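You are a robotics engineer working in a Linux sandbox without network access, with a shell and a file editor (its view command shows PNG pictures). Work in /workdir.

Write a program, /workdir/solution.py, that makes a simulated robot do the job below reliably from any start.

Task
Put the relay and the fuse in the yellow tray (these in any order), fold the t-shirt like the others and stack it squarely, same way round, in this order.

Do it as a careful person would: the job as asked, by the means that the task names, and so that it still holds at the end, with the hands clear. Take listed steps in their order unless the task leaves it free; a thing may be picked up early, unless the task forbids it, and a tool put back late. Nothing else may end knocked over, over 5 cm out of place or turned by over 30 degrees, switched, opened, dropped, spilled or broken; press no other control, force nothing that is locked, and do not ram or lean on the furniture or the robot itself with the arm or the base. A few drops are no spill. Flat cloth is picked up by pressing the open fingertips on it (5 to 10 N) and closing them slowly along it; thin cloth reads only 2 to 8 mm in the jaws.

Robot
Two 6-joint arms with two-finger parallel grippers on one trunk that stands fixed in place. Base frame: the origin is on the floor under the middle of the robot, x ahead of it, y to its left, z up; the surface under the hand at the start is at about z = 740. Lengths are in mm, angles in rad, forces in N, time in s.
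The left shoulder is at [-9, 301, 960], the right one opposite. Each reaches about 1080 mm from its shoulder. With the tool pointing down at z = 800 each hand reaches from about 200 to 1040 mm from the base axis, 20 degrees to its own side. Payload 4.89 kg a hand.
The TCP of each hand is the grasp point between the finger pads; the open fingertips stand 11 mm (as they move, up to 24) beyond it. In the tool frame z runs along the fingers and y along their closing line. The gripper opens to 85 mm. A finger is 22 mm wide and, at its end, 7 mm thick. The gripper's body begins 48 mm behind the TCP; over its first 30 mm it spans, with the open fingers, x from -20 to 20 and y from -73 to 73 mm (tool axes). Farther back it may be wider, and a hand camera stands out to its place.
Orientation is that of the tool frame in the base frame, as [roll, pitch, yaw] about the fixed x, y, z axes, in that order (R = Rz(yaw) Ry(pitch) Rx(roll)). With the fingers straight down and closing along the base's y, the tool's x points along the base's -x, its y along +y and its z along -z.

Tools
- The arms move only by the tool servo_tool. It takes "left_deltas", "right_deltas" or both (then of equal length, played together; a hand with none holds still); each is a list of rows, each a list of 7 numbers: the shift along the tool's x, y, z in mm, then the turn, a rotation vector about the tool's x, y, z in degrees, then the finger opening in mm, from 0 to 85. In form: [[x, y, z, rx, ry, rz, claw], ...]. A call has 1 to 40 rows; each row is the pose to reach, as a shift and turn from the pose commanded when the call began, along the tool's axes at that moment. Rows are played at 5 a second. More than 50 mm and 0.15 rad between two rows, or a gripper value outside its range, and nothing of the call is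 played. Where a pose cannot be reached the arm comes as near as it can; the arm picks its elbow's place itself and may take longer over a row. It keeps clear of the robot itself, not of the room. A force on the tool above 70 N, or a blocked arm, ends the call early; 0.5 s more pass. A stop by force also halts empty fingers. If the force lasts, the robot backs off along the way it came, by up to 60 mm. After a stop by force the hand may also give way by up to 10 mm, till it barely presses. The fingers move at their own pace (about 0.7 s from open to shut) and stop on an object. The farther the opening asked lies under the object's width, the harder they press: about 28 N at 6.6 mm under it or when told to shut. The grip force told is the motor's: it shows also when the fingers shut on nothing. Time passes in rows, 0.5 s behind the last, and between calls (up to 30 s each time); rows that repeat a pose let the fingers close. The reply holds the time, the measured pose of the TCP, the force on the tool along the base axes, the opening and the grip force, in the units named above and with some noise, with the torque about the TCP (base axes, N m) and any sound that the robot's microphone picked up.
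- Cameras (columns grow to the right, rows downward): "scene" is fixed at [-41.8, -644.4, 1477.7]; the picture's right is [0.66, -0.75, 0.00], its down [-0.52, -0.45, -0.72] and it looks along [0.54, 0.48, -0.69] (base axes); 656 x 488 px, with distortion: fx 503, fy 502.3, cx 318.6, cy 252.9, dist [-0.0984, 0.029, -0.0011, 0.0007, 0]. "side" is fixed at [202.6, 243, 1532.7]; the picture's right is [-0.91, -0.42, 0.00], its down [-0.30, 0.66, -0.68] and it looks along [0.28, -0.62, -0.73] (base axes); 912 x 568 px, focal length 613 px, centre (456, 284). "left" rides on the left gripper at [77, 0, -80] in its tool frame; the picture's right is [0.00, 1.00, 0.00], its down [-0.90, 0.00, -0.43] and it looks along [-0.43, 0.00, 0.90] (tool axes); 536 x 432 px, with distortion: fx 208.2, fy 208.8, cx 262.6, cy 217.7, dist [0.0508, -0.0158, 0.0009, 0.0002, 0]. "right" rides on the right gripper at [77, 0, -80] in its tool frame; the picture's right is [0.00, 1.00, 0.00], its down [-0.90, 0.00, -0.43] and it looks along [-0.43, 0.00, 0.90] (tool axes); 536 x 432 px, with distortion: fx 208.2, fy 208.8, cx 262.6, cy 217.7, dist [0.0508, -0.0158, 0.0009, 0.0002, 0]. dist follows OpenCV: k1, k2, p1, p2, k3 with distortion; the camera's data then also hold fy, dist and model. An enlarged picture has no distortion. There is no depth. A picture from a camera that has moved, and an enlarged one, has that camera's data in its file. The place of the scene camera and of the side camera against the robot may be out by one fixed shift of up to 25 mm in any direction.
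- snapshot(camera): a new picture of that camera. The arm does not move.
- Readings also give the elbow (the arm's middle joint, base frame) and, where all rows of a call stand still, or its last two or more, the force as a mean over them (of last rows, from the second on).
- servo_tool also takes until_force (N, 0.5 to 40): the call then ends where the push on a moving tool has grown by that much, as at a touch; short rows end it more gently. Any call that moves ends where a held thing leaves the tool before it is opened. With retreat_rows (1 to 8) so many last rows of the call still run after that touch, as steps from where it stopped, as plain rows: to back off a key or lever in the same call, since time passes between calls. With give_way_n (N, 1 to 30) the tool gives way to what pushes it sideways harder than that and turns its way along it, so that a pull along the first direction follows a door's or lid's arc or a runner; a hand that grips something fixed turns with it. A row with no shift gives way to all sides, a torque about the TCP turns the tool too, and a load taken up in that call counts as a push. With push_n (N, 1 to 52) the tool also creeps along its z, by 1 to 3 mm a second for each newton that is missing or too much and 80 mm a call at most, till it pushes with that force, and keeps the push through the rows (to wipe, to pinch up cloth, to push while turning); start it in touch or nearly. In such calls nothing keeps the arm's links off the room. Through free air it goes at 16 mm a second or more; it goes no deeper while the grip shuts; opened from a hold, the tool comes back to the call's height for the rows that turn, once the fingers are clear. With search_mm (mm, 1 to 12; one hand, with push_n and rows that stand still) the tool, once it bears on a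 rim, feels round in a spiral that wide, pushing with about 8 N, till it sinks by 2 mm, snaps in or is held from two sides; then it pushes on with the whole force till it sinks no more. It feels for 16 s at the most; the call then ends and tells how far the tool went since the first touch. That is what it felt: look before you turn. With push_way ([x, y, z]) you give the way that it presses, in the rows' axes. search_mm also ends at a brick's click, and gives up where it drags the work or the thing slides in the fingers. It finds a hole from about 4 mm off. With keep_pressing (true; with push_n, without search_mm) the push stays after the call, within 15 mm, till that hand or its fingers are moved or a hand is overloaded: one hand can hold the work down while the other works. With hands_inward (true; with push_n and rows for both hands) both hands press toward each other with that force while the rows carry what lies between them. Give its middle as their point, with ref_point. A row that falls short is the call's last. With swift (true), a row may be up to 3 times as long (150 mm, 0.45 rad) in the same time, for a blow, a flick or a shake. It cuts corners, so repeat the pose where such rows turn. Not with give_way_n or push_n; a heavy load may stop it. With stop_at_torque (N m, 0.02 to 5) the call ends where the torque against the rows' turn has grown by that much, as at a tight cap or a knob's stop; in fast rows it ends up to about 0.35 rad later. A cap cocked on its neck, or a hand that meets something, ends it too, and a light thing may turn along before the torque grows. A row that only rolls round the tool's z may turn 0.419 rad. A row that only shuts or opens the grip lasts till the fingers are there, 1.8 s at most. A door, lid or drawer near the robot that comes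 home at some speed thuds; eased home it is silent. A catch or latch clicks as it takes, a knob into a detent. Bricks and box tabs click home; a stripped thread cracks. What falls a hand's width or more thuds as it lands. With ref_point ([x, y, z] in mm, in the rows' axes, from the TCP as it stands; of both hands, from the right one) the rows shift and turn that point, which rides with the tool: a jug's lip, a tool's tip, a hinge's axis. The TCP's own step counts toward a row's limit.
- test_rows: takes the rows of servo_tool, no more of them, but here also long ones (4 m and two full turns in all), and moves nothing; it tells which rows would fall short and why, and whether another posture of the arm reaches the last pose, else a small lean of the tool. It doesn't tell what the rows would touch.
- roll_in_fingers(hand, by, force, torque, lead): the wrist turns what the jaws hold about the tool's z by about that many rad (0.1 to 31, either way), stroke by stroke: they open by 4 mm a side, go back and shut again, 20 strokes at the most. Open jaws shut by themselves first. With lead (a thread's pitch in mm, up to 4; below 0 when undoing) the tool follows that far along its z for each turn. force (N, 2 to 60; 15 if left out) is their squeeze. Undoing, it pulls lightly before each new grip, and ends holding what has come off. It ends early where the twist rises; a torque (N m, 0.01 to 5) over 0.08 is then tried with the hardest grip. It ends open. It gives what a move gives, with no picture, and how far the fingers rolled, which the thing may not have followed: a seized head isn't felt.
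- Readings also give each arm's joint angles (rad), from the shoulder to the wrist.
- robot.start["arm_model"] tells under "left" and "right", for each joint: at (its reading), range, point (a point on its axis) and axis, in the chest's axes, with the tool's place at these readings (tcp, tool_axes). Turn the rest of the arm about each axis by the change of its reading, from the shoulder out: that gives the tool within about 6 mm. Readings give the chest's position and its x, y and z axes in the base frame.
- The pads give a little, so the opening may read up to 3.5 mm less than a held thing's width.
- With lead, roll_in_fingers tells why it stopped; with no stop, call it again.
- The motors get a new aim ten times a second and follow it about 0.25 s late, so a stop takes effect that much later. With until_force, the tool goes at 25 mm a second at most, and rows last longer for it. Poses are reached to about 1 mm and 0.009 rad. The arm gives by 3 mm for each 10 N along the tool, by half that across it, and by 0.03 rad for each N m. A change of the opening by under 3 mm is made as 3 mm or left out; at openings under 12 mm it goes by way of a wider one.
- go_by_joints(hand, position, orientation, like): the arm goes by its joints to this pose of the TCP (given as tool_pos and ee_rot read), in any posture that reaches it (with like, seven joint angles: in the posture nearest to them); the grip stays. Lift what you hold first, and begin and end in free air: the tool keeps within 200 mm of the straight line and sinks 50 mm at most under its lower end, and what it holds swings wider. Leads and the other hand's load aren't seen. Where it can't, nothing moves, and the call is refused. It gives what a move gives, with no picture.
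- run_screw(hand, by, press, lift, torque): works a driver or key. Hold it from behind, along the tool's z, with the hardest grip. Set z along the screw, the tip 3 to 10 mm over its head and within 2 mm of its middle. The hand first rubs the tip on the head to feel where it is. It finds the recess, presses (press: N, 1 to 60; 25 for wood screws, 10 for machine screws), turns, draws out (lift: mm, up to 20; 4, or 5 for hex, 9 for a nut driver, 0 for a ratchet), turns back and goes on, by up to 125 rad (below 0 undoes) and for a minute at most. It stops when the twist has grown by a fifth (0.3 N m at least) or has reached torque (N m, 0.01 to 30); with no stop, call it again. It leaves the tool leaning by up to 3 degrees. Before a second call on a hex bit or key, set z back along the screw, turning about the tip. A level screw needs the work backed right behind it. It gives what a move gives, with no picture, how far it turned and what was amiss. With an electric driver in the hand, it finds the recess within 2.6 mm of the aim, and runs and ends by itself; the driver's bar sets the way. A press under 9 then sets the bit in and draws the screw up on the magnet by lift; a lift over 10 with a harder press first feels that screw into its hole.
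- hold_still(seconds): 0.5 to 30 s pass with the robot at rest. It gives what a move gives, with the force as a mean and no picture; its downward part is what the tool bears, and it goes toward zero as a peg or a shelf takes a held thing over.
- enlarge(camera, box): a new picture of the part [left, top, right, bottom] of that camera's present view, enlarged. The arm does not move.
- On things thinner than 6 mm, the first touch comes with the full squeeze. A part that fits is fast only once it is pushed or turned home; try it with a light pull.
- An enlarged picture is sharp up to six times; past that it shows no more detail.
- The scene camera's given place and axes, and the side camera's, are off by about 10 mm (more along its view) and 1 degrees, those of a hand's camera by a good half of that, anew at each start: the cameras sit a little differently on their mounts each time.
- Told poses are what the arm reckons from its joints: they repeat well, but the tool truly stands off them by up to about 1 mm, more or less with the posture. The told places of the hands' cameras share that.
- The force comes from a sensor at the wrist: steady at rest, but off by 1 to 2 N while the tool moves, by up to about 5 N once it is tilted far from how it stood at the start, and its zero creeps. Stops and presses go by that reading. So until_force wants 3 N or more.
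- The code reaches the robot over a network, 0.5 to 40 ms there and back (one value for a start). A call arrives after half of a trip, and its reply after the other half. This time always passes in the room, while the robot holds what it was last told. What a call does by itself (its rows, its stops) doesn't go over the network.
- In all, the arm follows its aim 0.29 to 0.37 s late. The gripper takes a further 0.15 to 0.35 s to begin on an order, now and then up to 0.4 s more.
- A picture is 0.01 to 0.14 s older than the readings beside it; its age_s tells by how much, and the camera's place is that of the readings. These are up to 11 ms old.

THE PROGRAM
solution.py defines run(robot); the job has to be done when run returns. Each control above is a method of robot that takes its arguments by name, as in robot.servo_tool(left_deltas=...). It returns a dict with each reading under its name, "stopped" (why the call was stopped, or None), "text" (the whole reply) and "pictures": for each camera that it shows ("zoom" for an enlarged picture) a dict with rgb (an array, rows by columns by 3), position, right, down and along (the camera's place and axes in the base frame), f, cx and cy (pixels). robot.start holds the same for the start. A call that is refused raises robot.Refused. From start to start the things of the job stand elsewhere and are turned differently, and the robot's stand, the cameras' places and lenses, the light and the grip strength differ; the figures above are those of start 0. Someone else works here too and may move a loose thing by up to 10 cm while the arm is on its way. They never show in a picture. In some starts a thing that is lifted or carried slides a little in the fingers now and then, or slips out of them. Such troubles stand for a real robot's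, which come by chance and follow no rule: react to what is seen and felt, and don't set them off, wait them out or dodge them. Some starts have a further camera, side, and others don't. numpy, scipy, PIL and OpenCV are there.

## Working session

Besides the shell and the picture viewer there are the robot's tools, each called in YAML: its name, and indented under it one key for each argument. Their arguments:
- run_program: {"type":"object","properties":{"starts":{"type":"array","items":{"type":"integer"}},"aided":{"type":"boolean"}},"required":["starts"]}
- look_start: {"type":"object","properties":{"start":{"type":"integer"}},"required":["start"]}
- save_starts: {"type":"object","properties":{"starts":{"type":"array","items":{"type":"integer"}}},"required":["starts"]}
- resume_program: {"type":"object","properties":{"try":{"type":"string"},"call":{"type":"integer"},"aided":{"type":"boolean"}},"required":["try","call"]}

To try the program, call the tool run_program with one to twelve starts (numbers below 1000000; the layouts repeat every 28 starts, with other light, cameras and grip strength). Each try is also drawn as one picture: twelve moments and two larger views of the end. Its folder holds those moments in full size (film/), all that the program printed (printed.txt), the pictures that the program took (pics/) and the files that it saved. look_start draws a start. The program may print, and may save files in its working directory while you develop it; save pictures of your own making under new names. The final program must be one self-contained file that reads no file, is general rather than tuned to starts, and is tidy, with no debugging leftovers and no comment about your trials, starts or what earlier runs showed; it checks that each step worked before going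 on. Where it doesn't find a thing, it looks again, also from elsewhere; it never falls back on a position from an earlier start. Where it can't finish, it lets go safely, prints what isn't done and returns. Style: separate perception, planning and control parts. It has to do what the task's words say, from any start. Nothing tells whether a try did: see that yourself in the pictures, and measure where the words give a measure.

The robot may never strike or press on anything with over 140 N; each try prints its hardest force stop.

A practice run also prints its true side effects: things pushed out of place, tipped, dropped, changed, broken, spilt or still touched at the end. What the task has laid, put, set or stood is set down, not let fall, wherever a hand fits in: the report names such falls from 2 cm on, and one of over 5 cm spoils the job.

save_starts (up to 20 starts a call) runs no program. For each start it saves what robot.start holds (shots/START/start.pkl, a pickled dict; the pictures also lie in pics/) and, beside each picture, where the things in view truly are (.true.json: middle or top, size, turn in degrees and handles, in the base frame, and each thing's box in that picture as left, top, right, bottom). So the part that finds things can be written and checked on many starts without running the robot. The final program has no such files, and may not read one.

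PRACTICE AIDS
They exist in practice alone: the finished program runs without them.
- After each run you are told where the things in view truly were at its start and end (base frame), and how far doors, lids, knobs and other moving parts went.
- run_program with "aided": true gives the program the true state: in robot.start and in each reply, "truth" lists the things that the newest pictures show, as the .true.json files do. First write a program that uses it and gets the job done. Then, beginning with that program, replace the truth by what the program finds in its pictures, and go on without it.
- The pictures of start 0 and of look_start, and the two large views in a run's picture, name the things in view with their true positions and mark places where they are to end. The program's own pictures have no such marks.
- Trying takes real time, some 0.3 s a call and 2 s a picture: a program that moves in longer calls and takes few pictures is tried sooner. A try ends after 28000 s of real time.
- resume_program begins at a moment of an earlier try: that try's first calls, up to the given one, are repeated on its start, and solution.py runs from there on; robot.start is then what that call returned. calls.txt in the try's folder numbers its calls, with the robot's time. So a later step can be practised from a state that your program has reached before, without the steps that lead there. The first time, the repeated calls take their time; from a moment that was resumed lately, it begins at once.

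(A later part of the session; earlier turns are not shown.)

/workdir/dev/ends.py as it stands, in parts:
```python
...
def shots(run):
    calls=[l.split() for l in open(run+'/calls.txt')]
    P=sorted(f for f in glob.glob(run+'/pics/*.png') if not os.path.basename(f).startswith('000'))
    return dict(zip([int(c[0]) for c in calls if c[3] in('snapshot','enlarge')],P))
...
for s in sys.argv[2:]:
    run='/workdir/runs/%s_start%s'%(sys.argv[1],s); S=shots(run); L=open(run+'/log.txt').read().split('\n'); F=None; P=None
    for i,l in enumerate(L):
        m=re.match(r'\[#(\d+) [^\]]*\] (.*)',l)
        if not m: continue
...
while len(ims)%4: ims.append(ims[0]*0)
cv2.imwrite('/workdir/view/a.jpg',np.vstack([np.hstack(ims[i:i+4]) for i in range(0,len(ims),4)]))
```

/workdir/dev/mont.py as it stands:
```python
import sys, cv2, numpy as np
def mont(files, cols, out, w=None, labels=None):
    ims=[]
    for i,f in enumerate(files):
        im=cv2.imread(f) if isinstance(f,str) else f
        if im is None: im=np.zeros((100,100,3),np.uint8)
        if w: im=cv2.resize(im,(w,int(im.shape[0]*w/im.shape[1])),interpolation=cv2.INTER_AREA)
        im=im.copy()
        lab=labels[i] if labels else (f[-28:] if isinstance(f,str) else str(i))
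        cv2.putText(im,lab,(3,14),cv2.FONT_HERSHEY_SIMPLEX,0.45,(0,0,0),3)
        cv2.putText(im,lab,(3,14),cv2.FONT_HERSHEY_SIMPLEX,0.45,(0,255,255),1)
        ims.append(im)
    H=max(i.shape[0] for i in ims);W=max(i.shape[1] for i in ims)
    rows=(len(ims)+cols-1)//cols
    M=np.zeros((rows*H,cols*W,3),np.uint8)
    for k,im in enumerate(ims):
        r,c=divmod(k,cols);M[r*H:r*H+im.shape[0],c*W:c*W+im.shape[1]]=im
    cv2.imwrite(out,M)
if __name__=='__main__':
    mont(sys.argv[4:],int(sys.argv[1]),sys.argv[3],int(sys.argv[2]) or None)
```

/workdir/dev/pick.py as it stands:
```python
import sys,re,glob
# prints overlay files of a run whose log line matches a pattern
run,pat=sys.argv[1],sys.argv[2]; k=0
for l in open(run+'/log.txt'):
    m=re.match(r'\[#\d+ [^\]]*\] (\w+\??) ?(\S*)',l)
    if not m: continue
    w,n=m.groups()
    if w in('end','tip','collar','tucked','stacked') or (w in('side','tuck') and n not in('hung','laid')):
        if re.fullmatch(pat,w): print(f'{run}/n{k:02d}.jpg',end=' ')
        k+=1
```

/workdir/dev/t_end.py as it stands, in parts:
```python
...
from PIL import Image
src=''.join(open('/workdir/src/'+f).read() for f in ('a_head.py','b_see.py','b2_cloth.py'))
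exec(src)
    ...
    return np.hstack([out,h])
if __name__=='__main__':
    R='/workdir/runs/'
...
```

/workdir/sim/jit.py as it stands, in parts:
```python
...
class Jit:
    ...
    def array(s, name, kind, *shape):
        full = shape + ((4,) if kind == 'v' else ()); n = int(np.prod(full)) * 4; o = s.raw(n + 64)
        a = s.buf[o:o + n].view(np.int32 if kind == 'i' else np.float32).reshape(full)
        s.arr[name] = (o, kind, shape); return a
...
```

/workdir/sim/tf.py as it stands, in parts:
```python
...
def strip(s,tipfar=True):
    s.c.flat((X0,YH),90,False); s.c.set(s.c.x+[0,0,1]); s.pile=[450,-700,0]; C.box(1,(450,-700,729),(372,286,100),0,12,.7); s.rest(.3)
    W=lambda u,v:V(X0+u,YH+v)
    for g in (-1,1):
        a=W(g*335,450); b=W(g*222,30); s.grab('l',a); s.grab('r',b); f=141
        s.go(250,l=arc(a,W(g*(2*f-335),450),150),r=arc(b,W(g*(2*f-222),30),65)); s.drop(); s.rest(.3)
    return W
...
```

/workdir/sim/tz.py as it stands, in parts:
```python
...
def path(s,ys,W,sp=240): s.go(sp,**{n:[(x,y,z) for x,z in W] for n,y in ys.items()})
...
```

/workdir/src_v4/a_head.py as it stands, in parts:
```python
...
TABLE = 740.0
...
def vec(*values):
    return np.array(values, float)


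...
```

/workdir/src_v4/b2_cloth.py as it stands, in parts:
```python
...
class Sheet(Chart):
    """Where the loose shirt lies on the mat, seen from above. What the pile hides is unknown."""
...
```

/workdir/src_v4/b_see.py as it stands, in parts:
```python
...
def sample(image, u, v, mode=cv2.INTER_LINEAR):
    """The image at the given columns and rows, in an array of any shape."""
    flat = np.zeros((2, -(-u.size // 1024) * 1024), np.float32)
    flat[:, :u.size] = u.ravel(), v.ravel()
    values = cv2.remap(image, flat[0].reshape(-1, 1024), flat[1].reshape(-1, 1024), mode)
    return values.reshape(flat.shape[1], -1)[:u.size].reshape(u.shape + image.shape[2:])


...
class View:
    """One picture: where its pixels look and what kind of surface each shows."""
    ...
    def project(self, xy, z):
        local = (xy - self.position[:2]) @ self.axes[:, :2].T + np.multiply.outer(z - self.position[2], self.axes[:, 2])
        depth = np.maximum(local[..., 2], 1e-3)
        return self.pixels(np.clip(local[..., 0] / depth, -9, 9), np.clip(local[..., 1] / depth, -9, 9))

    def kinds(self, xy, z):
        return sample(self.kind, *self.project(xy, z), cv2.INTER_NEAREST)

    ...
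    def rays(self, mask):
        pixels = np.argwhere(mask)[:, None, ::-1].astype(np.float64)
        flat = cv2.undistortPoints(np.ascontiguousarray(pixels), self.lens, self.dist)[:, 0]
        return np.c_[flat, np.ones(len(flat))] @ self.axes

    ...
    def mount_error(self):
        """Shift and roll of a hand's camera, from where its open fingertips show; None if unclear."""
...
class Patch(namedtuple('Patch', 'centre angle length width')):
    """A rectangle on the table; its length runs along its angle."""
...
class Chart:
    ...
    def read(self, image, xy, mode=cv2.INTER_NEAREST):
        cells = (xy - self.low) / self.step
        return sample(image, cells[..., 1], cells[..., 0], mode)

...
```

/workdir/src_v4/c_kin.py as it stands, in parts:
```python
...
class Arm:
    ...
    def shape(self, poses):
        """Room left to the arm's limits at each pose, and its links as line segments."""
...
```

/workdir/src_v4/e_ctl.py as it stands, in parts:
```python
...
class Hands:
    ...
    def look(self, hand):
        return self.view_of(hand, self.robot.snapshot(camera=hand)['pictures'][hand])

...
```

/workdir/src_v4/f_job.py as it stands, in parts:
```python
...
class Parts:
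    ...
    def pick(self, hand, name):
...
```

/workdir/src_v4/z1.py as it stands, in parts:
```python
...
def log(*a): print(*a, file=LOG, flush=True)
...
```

```bash
cd /workdir && cat src/c_kin.py src/d_plan.py
```

```text
# ======================================================================================
# Planning: arm geometry and paths
# ======================================================================================
# A hand's pose is [x, y, z, yaw, lean x, lean y, gap]. At yaw 0 the fingers close along y; the
# lean is the level direction in which the fingers point, scaled by their angle from straight down.
YAW, LEAN, GAP = 3, slice(4, 6), 6
FINGERS_DOWN = np.diag([-1.0, 1.0, -1.0])


def pose(xy, z, yaw, gap, lean=(0.0, 0.0)):
    return vec(xy[0], xy[1], z, yaw, lean[0], lean[1], gap)


def shifted(p, dz=0.0, gap=None, xy=None):
    q = p.copy()
    q[2] += dz
    if gap is not None:
        q[GAP] = gap
    if xy is not None:
        q[:2] = xy
    return q


def lean_rotation(lean):
    return Rotation.from_rotvec(np.c_[lean[:, 1], -lean[:, 0], np.zeros(len(lean))], degrees=True)


def tool_axes(poses):
    spin = Rotation.from_rotvec(np.outer(poses[:, YAW], UP), degrees=True)
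    return (lean_rotation(poses[:, LEAN]) * spin).as_matrix() @ FINGERS_DOWN


def fingertip(gap):
    """How far the fingertips stand beyond the TCP."""
    return 24.0 - 13.0 * (gap / 85.0) ** 2


class Arm:
    """Closed-form geometry of one arm."""
    UPPER, FORE, OFFSET, WRIST, HAND = 425.0, 392.0, 134.0, 100.0, 242.0
    NEAREST, FARTHEST, SPIN = 245.0, 797.0, 163.0
    RADII = vec(62, 60, 45, 44, 44, 44, 22, 16, 16)

    def __init__(self, name, start):
        self.name, self.side = name, SIDE[name]
        self.base = vec(*start['chest position']) + start['arm_model'][name]['point'][0]

    def heading(self, point):
        d = point[..., :2] - self.base[:2]
        return angle_of(d) + self.side * np.degrees(np.arcsin(np.minimum(1, self.OFFSET / norm(d, axis=-1))))

    def wrist(self, points, pointing):
        """The wrist's two joints, the arm's level direction and the link between the joints."""
        outer = points - self.HAND * pointing
        a = np.radians(self.heading(outer))
        ahead = np.stack([np.cos(a), np.sin(a), 0 * a], -1)
        link = unit(np.cross(pointing, np.cross(UP, ahead)))
        return outer - self.WRIST * link, outer, ahead, link

    def stretch(self, points, lean):
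        """Distance from the shoulder to the wrist."""
        tilt = np.radians(norm(lean, axis=-1, keepdims=True))
        pointing = np.concatenate([unit(lean) * np.sin(tilt), -np.cos(tilt)], -1)
        inner, _, ahead, _ = self.wrist(points, pointing)
        d = inner - self.base
        out = (d * ahead).sum(-1)
        return np.where((out < 120) & (d[..., 2] < 350), out, np.hypot(out, d[..., 2]))

    def leaned(self, poses):
        """The poses with as much more lean along the arm as it takes to reach them."""
        extra = np.arange(-50.0, 101.0, 2.0)
        a = np.radians(self.heading(poses))
        ahead = np.c_[np.cos(a), np.sin(a)]
        leans = poses[:, None, LEAN] + extra[:, None] * ahead[:, None]
        length = self.stretch(poses[:, None, :3], leans)
        miss = np.maximum(np.maximum(length - self.FARTHEST, self.NEAREST - length) - 0.01, 0)
        out = poses.copy()
        out[:, LEAN] = leans[np.arange(len(poses)), np.argmin(10 * miss + abs(extra), 1)]
        return out

    def shape(self, poses):
        """Room left to the arm's limits at each pose, and its links as line segments."""
        axes, p = tool_axes(poses), poses[:, :3]
        x, y, z = axes[..., 0], axes[..., 1], axes[..., 2]
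        inner, outer, ahead, link = self.wrist(p, z)
        out, rise = ((inner - self.base) * ahead).sum(1), inner[:, 2] - self.base[2]
        length = np.hypot(out, rise)
        bend = np.clip((self.UPPER ** 2 + length ** 2 - self.FORE ** 2) / (2 * self.UPPER * length), -1, 1)
        lift = (np.arctan2(rise, out) + np.arccos(bend))[:, None]
        elbow = self.base + self.UPPER * (np.cos(lift) * ahead + np.sin(lift) * UP)
        inward = -self.side * np.cross(UP, ahead)
        spin = np.degrees(np.arctan2(-(y * link).sum(1), -(x * link).sum(1)))
        turned = poses[:, YAW] - angle_of(ahead)
        spin = turned + wrap(spin - turned)
        back = elbow + 138 * inward
        trunk = np.maximum(self.side * back[:, 1] - 170, back[:, 0] - 60)
        room = np.min([self.FARTHEST + 8 - length, length - self.NEAREST + 30, 3 * (self.SPIN - abs(spin)), trunk], 0)
        half = poses[:, GAP, None]
        links = [(self.base + 138 * inward, back), (back, elbow), (elbow, inner - 127 * inward),
                 (inner - 165 * inward, inner - 30 * inward), (inner - 30 * link, outer - 30 * link),
                 (outer - 25 * z, p - 85 * z), (p + 77 * x - 12 * y - 90 * z, p + 77 * x + 12 * y - 90 * z)]
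        links += [(p + s * (0.3 * half + 30) * y - 45 * z, p + s * (half / 2 + 2) * y + 6 * z) for s in (1, -1)]
        return room, np.stack([np.stack(ends, 1) for ends in links], 1)

    def pose_of(self, position, axes, gap):
        pointing = axes[:, 2]
        lean = unit(pointing[:2]) * np.degrees(np.arctan2(norm(pointing[:2]), -pointing[2]))
        level = lean_rotation(lean[None]).as_matrix()[0].T @ axes @ FINGERS_DOWN
        heading = self.heading(position - self.HAND * pointing)
        return pose(position, position[2], heading + wrap(angle_of(level[:, 0]) - heading), gap, lean)


def link_distance(first, second):
    """Least gap between the links of two arms, pose by pose."""
    a, b = first[:, :, None], second[:, None]
    u, v, w = a[..., 1, :] - a[..., 0, :], b[..., 1, :] - b[..., 0, :], a[..., 0, :] - b[..., 0, :]
    uu, uv, vv, uw, vw = ((i * j).sum(-1) for i, j in ((u, u), (u, v), (v, v), (u, w), (v, w)))
    s = np.clip((uv * vw - vv * uw) / (uu * vv - uv * uv + 1e-6), 0, 1)
    t = np.clip((uv * s + vw) / vv, 0, 1)
    s = np.clip((uv * t - uw) / uu, 0, 1)
    gaps = norm(w + s[..., None] * u - t[..., None] * v, axis=-1) - Arm.RADII[:, None] - Arm.RADII
    return gaps.min((1, 2))


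def wall_room(links, wall):
    """Room between an arm and the wall behind the table, pose by pose."""
    return wall - 10 - (links[..., 0].max(2) + Arm.RADII).max(1)


def own_room(arm, poses, wall):
    """Room to an arm's limits, to the table and to the wall, pose by pose; and the arm's links."""
    room, links = arm.shape(poses)
    low = (links[:, 2:7, :, 2].min(2) - Arm.RADII[2:7]).min(1) - TABLE - 22
    return np.min([room + 40 * (room > 0), 3 * low, 2 * wall_room(links, wall)], 0), links


def spare_room(arms, paths, wall):
    """Least room to any limit or to the other arm along paths of equal length; below 0 is no good."""
    (room_l, links_l), (room_r, links_r) = (own_room(arms[h], paths[h], wall) for h in HANDS)
    return min(room_l.min(), room_r.min(), link_distance(links_l, links_r).min() - 25)


def densify(arms, waypoints, step=12.0):
    """Closely spaced, reachable poses through waypoints that both hands pass together."""
    count = max(len(w) for w in waypoints.values())
    full = {h: np.array(list(w) + [w[-1]] * (count - len(w))) for h, w in waypoints.items()}
    scale = vec(1, 1, 1, 4, 4, 4, 0.3)
    lengths = np.max([norm(np.diff(w, axis=0) * scale, axis=1) for w in full.values()], 0)
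    marks = [i + np.arange(n) / n for i, n in enumerate(np.maximum(1, np.ceil(lengths / step)).astype(int))]
    marks = np.concatenate(marks + [[count - 1]])
    return {h: arms[h].leaned(np.stack([np.interp(marks, np.arange(count), c) for c in w.T], 1))
            for h, w in full.items()}


def timed(paths, speed, turn_rate=95.0, ramp=0.5):
    """Poses a fifth of a second apart along dense paths, easing in and out."""
    spans = np.max([np.maximum(norm(np.diff(p[:, :3], axis=0), axis=1) / speed,
                               norm(np.diff(p[:, 3:6], axis=0), axis=1) / turn_rate) for p in paths.values()], 0)
    clock = np.r_[0, np.cumsum(np.maximum(spans, 1e-4))]
    count = max(1, int(np.ceil((clock[-1] + min(ramp, clock[-1])) / 0.2)))
    middles = (np.arange(count) + 0.5) * 0.2
    pace = np.minimum(1, np.minimum(middles, middles[::-1]) / ramp)
    marks = np.cumsum(pace) / pace.sum() * clock[-1]
    return {h: np.stack([np.interp(marks, clock, c) for c in p.T], 1) for h, p in paths.items()}



# ======================================================================================
# Planning: where the hands go
# ======================================================================================
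CAMERA = vec(77, 0, -80)
CAMERA_AXES = np.array([[0, 1, 0], [-0.903, 0, -0.43], [-0.43, 0, 0.903]])


def camera_pose(arm, xy, z, yaw=0.0, lean=0.0, gap=85.0):
    """The pose that puts a hand's camera at a place; it then looks along yaw, 25 degrees more than lean from down."""
    p = pose(xy, z, yaw, gap, lean * way(yaw))
    p[:3] -= tool_axes(p[None])[0] @ CAMERA
    return p


def lookout(arm, xy, distance, yaw=0.0):
    """The pose in reach from which a hand's camera looks most steeply at a spot on the table."""
    for slant in range(10, 70, 4):
        eye = xy - distance * np.sin(np.radians(slant)) * way(yaw)
        p = camera_pose(arm, eye, TABLE + distance * np.cos(np.radians(slant)), yaw, slant - 14.0)
        if p[0] < 330 or arm.stretch(p[:3], p[LEAN]) < arm.FARTHEST - 10:
            break
    return p


def overlook(arm, points, z, wall):
    """The pose from which a hand's camera sees these points best, past its fingers; and how good that is."""
    centre = points.mean(0)
    heading = arm.heading(centre)
    turn, lean, back, height = (a.ravel() for a in np.meshgrid(
        (-90, -45, 0, 45, 90), np.arange(-30, 31, 10), np.arange(-60, 301, 60), (380, 450, 520, 600)))
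    eyes = np.c_[centre - np.outer(back, way(heading)), z + height]
    poses = np.c_[eyes, heading + turn, np.outer(lean, way(heading)), np.full(len(turn), 85.0)]
    axes = tool_axes(poses)
    poses[:, :3] -= axes @ CAMERA
    seen = (np.c_[points, np.full(len(points), z)] - eyes[:, None]) @ axes @ CAMERA_AXES.T
    x, y = np.moveaxis(seen[..., :2] / np.maximum(seen[..., 2:], 1), -1, 0)
    hidden = np.maximum(np.max([abs(x) - 1.15, y - 0.19, -0.97 - y], 0).max(1), 0)
    room, links = arm.shape(poses)
    score = -900 * hidden - abs(back) / 4 - height / 10 - abs(turn) / 5 - abs(lean) / 4
    score -= 1000 * ((room < 12) | (wall_room(links, wall) < 10) | (arm.stretch(poses[:, :3], poses[:, LEAN]) < arm.NEAREST))
    return score.max(), poses[np.argmax(score)]


def nearest_yaw(arm, xy, closing, prefer=0.0):
    """The yaw that closes the fingers along a direction, nearest to the preferred turn of the wrist."""
    middle = arm.heading(xy) + prefer
    return middle + wrap(closing - 90 - middle, 180)


def part_grasp(arm, part, square, neighbours):
    """A grasp across a small part that keeps the fingers away from what stands near it."""
    options = []
    for turn in (0, 90) if square else range(0, 180, 15):
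        closing = part.angle + 90 + turn
        span = part.width if turn == 0 or not square else part.length
        p = pose(part.centre, TABLE + 27, nearest_yaw(arm, part.centre, closing), min(85, span + 26))
        fingers = part.centre + np.outer([-1.4, -1, 1, 1.4], way(closing)) * (p[GAP] / 2 + 5)
        free = min([n.outside(fingers).min() for n in neighbours] + [30])
        options.append((free - abs(p[YAW] - arm.heading(p)) / 20 - span / 2, p))
    return max(options, key=lambda o: o[0])[1]


def plane(z):
    """Level points from complex numbers."""
    return np.stack([z.real, z.imag], -1)


class Pushes:
    """The pushes that slide the pile: open fingers bear on an edge; off its middle they turn the pile too."""
    GYRATION = 140.0

    def __init__(self, arm, mat, room):
        self.arm, self.mat, self.room = arm, mat, room
        side, share = (a.ravel() for a in np.meshgrid(np.arange(4), np.linspace(-1, 1, 7)))
        depth, half = vec(*PACKET)[side % 2] / 2, vec(*PACKET)[1 - side % 2] / 2 - 60
        travel = np.arange(0.0, 346, 15)
        self.normal = 1j ** side
        self.contact = self.normal * (depth + 11 + 1j * share * half)
        self.turn = np.outer(share * half / self.GYRATION ** 2, travel)
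        self.shift = -self.normal[:, None] * travel * np.exp(0.5j * self.turn) * np.sinc(self.turn / 2 / np.pi)
        box = Patch(vec(0, 0), 0.0, *PACKET).corners()
        self.border = np.vstack([box, along_outline(box, 62.0)[0]]) @ (1, 1j)

    def leeway(self, centres, angles):
        """How far the pile is from what it must not touch, and from tipping off the table."""
        room = self.room(plane(centres[..., None] + np.exp(1j * angles)[..., None] * self.border)).min(-1)
        near, right = self.mat.corners().min(0)
        return np.min([room - 18, centres.real - near - 65, centres.imag - right - 30], 0)

    def expand(self, centres, angles, least):
        """The pile's poses along every push from these, and which of them can be had."""
        frames = np.exp(1j * angles)[:, None, None]
        centres, angles = centres[:, None, None] + frames * self.shift, angles[:, None, None] + self.turn
        hands = centres + np.exp(1j * angles) * self.contact[:, None]
        hands[..., :1] += 30 * frames * self.normal[:, None]
        fingers = hands[..., None] + (1j * np.exp(1j * angles) * self.normal[:, None])[..., None] * vec(-50, 0, 50)
        out = abs(hands - complex(*self.arm.base[:2]))
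        good = (self.leeway(centres, angles) > least) & (self.room(plane(fingers)).min(-1) > 22) & (out > 362) & (out < 915)
        return centres, angles, np.logical_and.accumulate(good, -1) & (np.arange(good.shape[-1]) > 0)

    def best(self, pile, strain):
        """The first of the pushes that lower a strain most, as (push, steps); None if none pays."""
        centres, angles = np.array([complex(*pile.centre)]), np.radians([pile.angle])
        least = min(0.0, self.leeway(centres, angles)[0] - 5)
        spent, firsts, best = np.zeros(1), None, (strain(centres, angles)[0], None)
        for _ in range(4):
            centres, angles, good = self.expand(centres, angles, least)
            if not good.any():
                break
            origin, push, steps = np.nonzero(good)
            centres, angles, spent = centres[good], angles[good], spent[origin] + 7 + steps / 4
            firsts = np.c_[push, steps] if firsts is None else firsts[origin]
            cost = spent + strain(centres, angles)
            order = np.argsort(cost)[:30000]
            if cost[order[0]] < best[0]:
                best = cost[order[0]], firsts[order[0]]
            cells = np.round(np.c_[plane(centres[order]) / 45, angles[order] / 0.25])
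            keep = order[np.sort(np.unique(cells, axis=0, return_index=True)[1])[:260]]
            centres, angles, spent, firsts = centres[keep], angles[keep], spent[keep], firsts[keep]
        return best[1]

    def course(self, pile, push, steps):
        """The hand's poses before, along and after a push, and where the pile should then be."""
        frame, turns = np.exp(1j * np.radians(pile.angle)), self.turn[push, :steps + 1]
        centres = complex(*pile.centre) + frame * self.shift[push, :steps + 1]
        spots = plane(centres + frame * np.exp(1j * turns) * self.contact[push])
        normals = plane(frame * np.exp(1j * turns) * self.normal[push])
        spots = np.vstack([spots[0] + 30 * normals[0], spots, spots[-1] + 20 * normals[-1]])
        yaws = angle_of(-normals[0]) + np.degrees(np.r_[0, turns, turns[-1]])
        spin = (yaws - self.arm.heading(spots))[len(yaws) // 2]
        yaws += wrap(spin, 360 if abs(wrap(spin)) < 112 else 180) - spin
        return [pose(xy, TABLE + 17, yaw, 85) for xy, yaw in zip(spots, yaws)], \
            pile._replace(centre=plane(centres[-1]), angle=pile.angle + np.degrees(turns[-1]))
```

```bash
cd /workdir && cat > dev/ds.py <<'EOF'
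import sys,re,glob,os,pickle,json
import numpy as np, cv2
from PIL import Image
exec(''.join(open('/workdir/src/'+f).read() for f in ('a_head.py','b_see.py','b2_cloth.py')))
def pic(p):
    d=json.load(open(p[:-4]+'.json')); d['rgb']=np.array(Image.open(p).convert('RGB')); return d
def shots(run):
    calls=[l.split() for l in open(run+'/calls.txt')]
    P=sorted(f for f in glob.glob(run+'/pics/*.png') if not os.path.basename(f).startswith('000'))
    return dict(zip([int(c[0]) for c in calls if c[3] in('snapshot','enlarge')],P))
def patch(t):
    t=t.replace('np.float64','').replace('array','')
    f=re.search(r'Patch\(centre=\(\[(.*?)\]\), angle=\(?([-\d.e]+)\)?, length=\(?([-\d.]+)\)?, width=\(?([-\d.]+)',t)
    return Patch(vec(*map(float,f[1].split(','))),float(f[2]),float(f[3]),float(f[4]))
def items(runs):
    for run in runs:
        S=shots(run); L=open(run+'/log.txt').read().split('\n'); last='heap'; k=0; laid=None
        for i,l in enumerate(L):
            if l.startswith('mat '): mat=patch(l)
            if l.startswith('tray '): tray=patch(l)
            if l.startswith('home '): pile=patch(l)
            m=re.match(r'\[#(\d+) [^\]]*\] (.*)',l)
            if not m: continue
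            n,t=int(m[1]),m[2]; w=t.split()
            if t.startswith('pile Patch'): pile=patch(t)
            if w[0]=='draped': last='spread'
            if w[0]=='laid': last='S1'; laid=[[float(x) for x in re.search(h+r' (-?\d+) (-?\d+) ',t).groups()] for h in 'LR']
            if w[0]=='TROUBLE': last='heap'
            if w[0]=='collar':
                ps=[S[j] for j in (n-1,n) if j in S]
                tr=np.array([[float(x) for x in q.split(',')] for q in L[i+1].split()[1:6]]) if L[i+1].strip().startswith('~') else None
                z=S.get(n+1); z=z if z and 'zoom' in z else None
                yield dict(name=run.split('/')[-1].replace('_start',':')[1:]+'/%d'%k,pics=ps,zoom=z,mat=mat,pile=pile,tray=tray,last=last,laid=laid,truth=tr)
            if w[0] in('end','tip','collar','tucked','stacked') or (w[0] in('side','tuck') and w[1] not in('hung','laid')): k+=1
def load(runs):
    out=[]
    for it in items(runs):
        if len(it['pics'])<2: continue
        vs=[]
        for p in it['pics']:
            e=View(pic(p)).mount_error(); vs.append(View(pic(p),np.zeros(4) if e is None else e))
        it['views']=vs; it['sheet']=Sheet(vs,it['mat'],it['pile']); out.append(it)
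    return out
def draw(it,lines=(),marks=(),text=''):
    sheet,views,level=it['sheet'],it['views'],TABLE+5
    ims=[sample(v.rgb,*v.project(sheet.xy,level)) for v in views]; im=ims[0]
    k0,k1=(v.kinds(sheet.xy,level) for v in views)
    use=((sheet.xy[...,1]<(views[0].position[1]+views[1].position[1])/2)&(k1!=0))|(k0==0); im[use]=ims[1][use]
    im=np.clip(im*.88,0,255).astype('u1')[::-1,::-1,::-1].copy(); H,W=sheet.mask.shape
    px=lambda p: np.round(np.c_[W-1-(p[:,1]-sheet.low[1])/sheet.step,H-1-(p[:,0]-sheet.low[0])/sheet.step]).astype('i4')
    for pts,col in lines: cv2.polylines(im,[px(np.array(pts))],False,col,1,cv2.LINE_AA)
    for m in marks: cv2.circle(im,tuple(int(x) for x in px(np.array([m]))[0]),4,(0,255,0),2,cv2.LINE_AA)
    if it['truth'] is not None:
        for i,c in enumerate(it['truth']): cv2.putText(im,'0123n'[i],tuple(int(x) for x in px(np.array([c[:2]]))[0]+(-4,4)),0,.45,(0,0,0),1)
    im=im[15:,25:360].copy(); cv2.putText(im,it['name']+' '+text,(3,13),0,.45,(0,0,0),3); cv2.putText(im,it['name']+' '+text,(3,13),0,.45,(255,255,255),1); return im
def sheet_of(ims,cols,out):
    H=max(i.shape[0] for i in ims); W=max(i.shape[1] for i in ims); M=np.zeros((-(-len(ims)//cols)*H,cols*W,3),'u1')
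    for k,im in enumerate(ims): r,c=divmod(k,cols); M[r*H:r*H+im.shape[0],c*W:c*W+im.shape[1]]=im
    cv2.imwrite(out,M)
if __name__=='__main__':
    D=load(sorted(glob.glob('/workdir/runs/01[89]_*')))
    print(len(D),{k:sum(d['last']==k for d in D) for k in('heap','spread','S1')})
    sheet_of([draw(d) for d in D if d['last']=='spread' and (d['name'].startswith('18') or d['name'].startswith('19:27'))],6,'/workdir/view/a.jpg')
EOF
time python3 dev/ds.py
```

```text
99 {'heap': 12, 'spread': 67, 'S1': 20}
real	0m19.464s
user	0m17.563s
sys	0m2.744s
```

View /workdir/view/a.jpg

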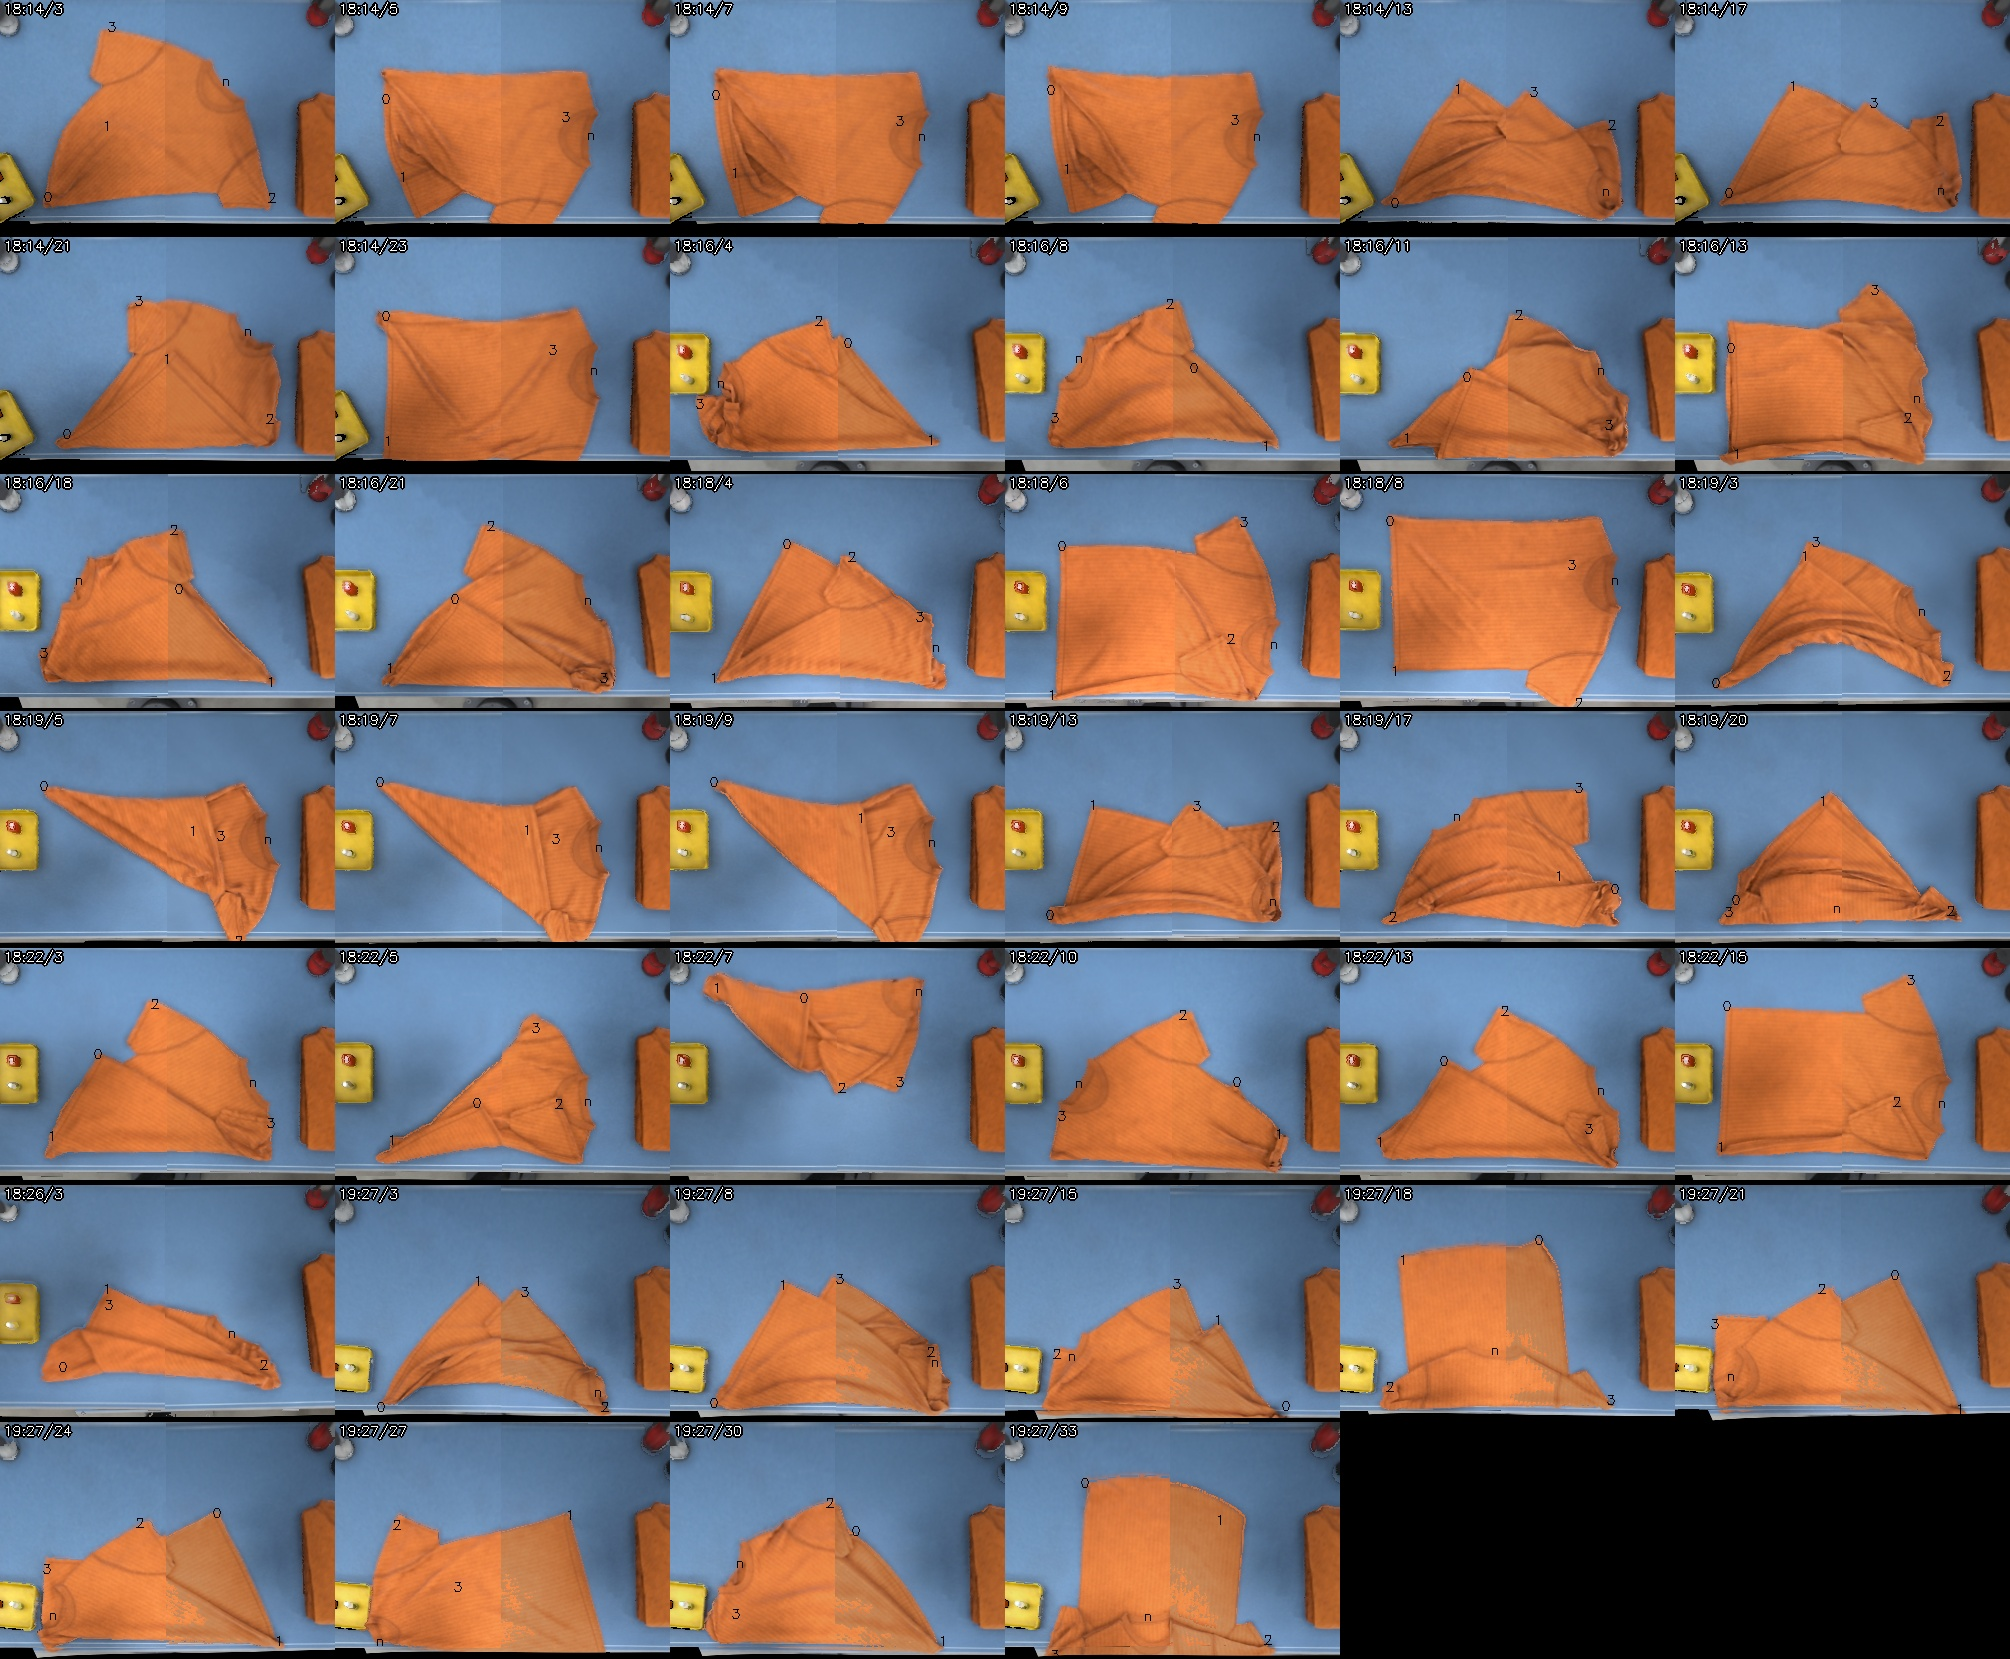

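```bash
cd /workdir && python3 - <<'EOF'
import subprocess,glob,cv2,numpy as np,sys
sys.path.insert(0,'dev')
from mont import mont
fs=[]
for r in ['019_start15','019_start27','019_start12','019_start6','019_start5','019_start2']:
    fs+=subprocess.check_output(['python3','dev/pick.py','runs/'+r,'end']).decode().split()
ims=[];lab=[]
for f in fs:
    im=cv2.imread(f); ims.append(im[100:,100:720]); lab.append(f[14:-4])
print(len(ims))
mont(ims[:48],7,'view/a.jpg',280,lab[:48])
EOF
```

```text
52
```

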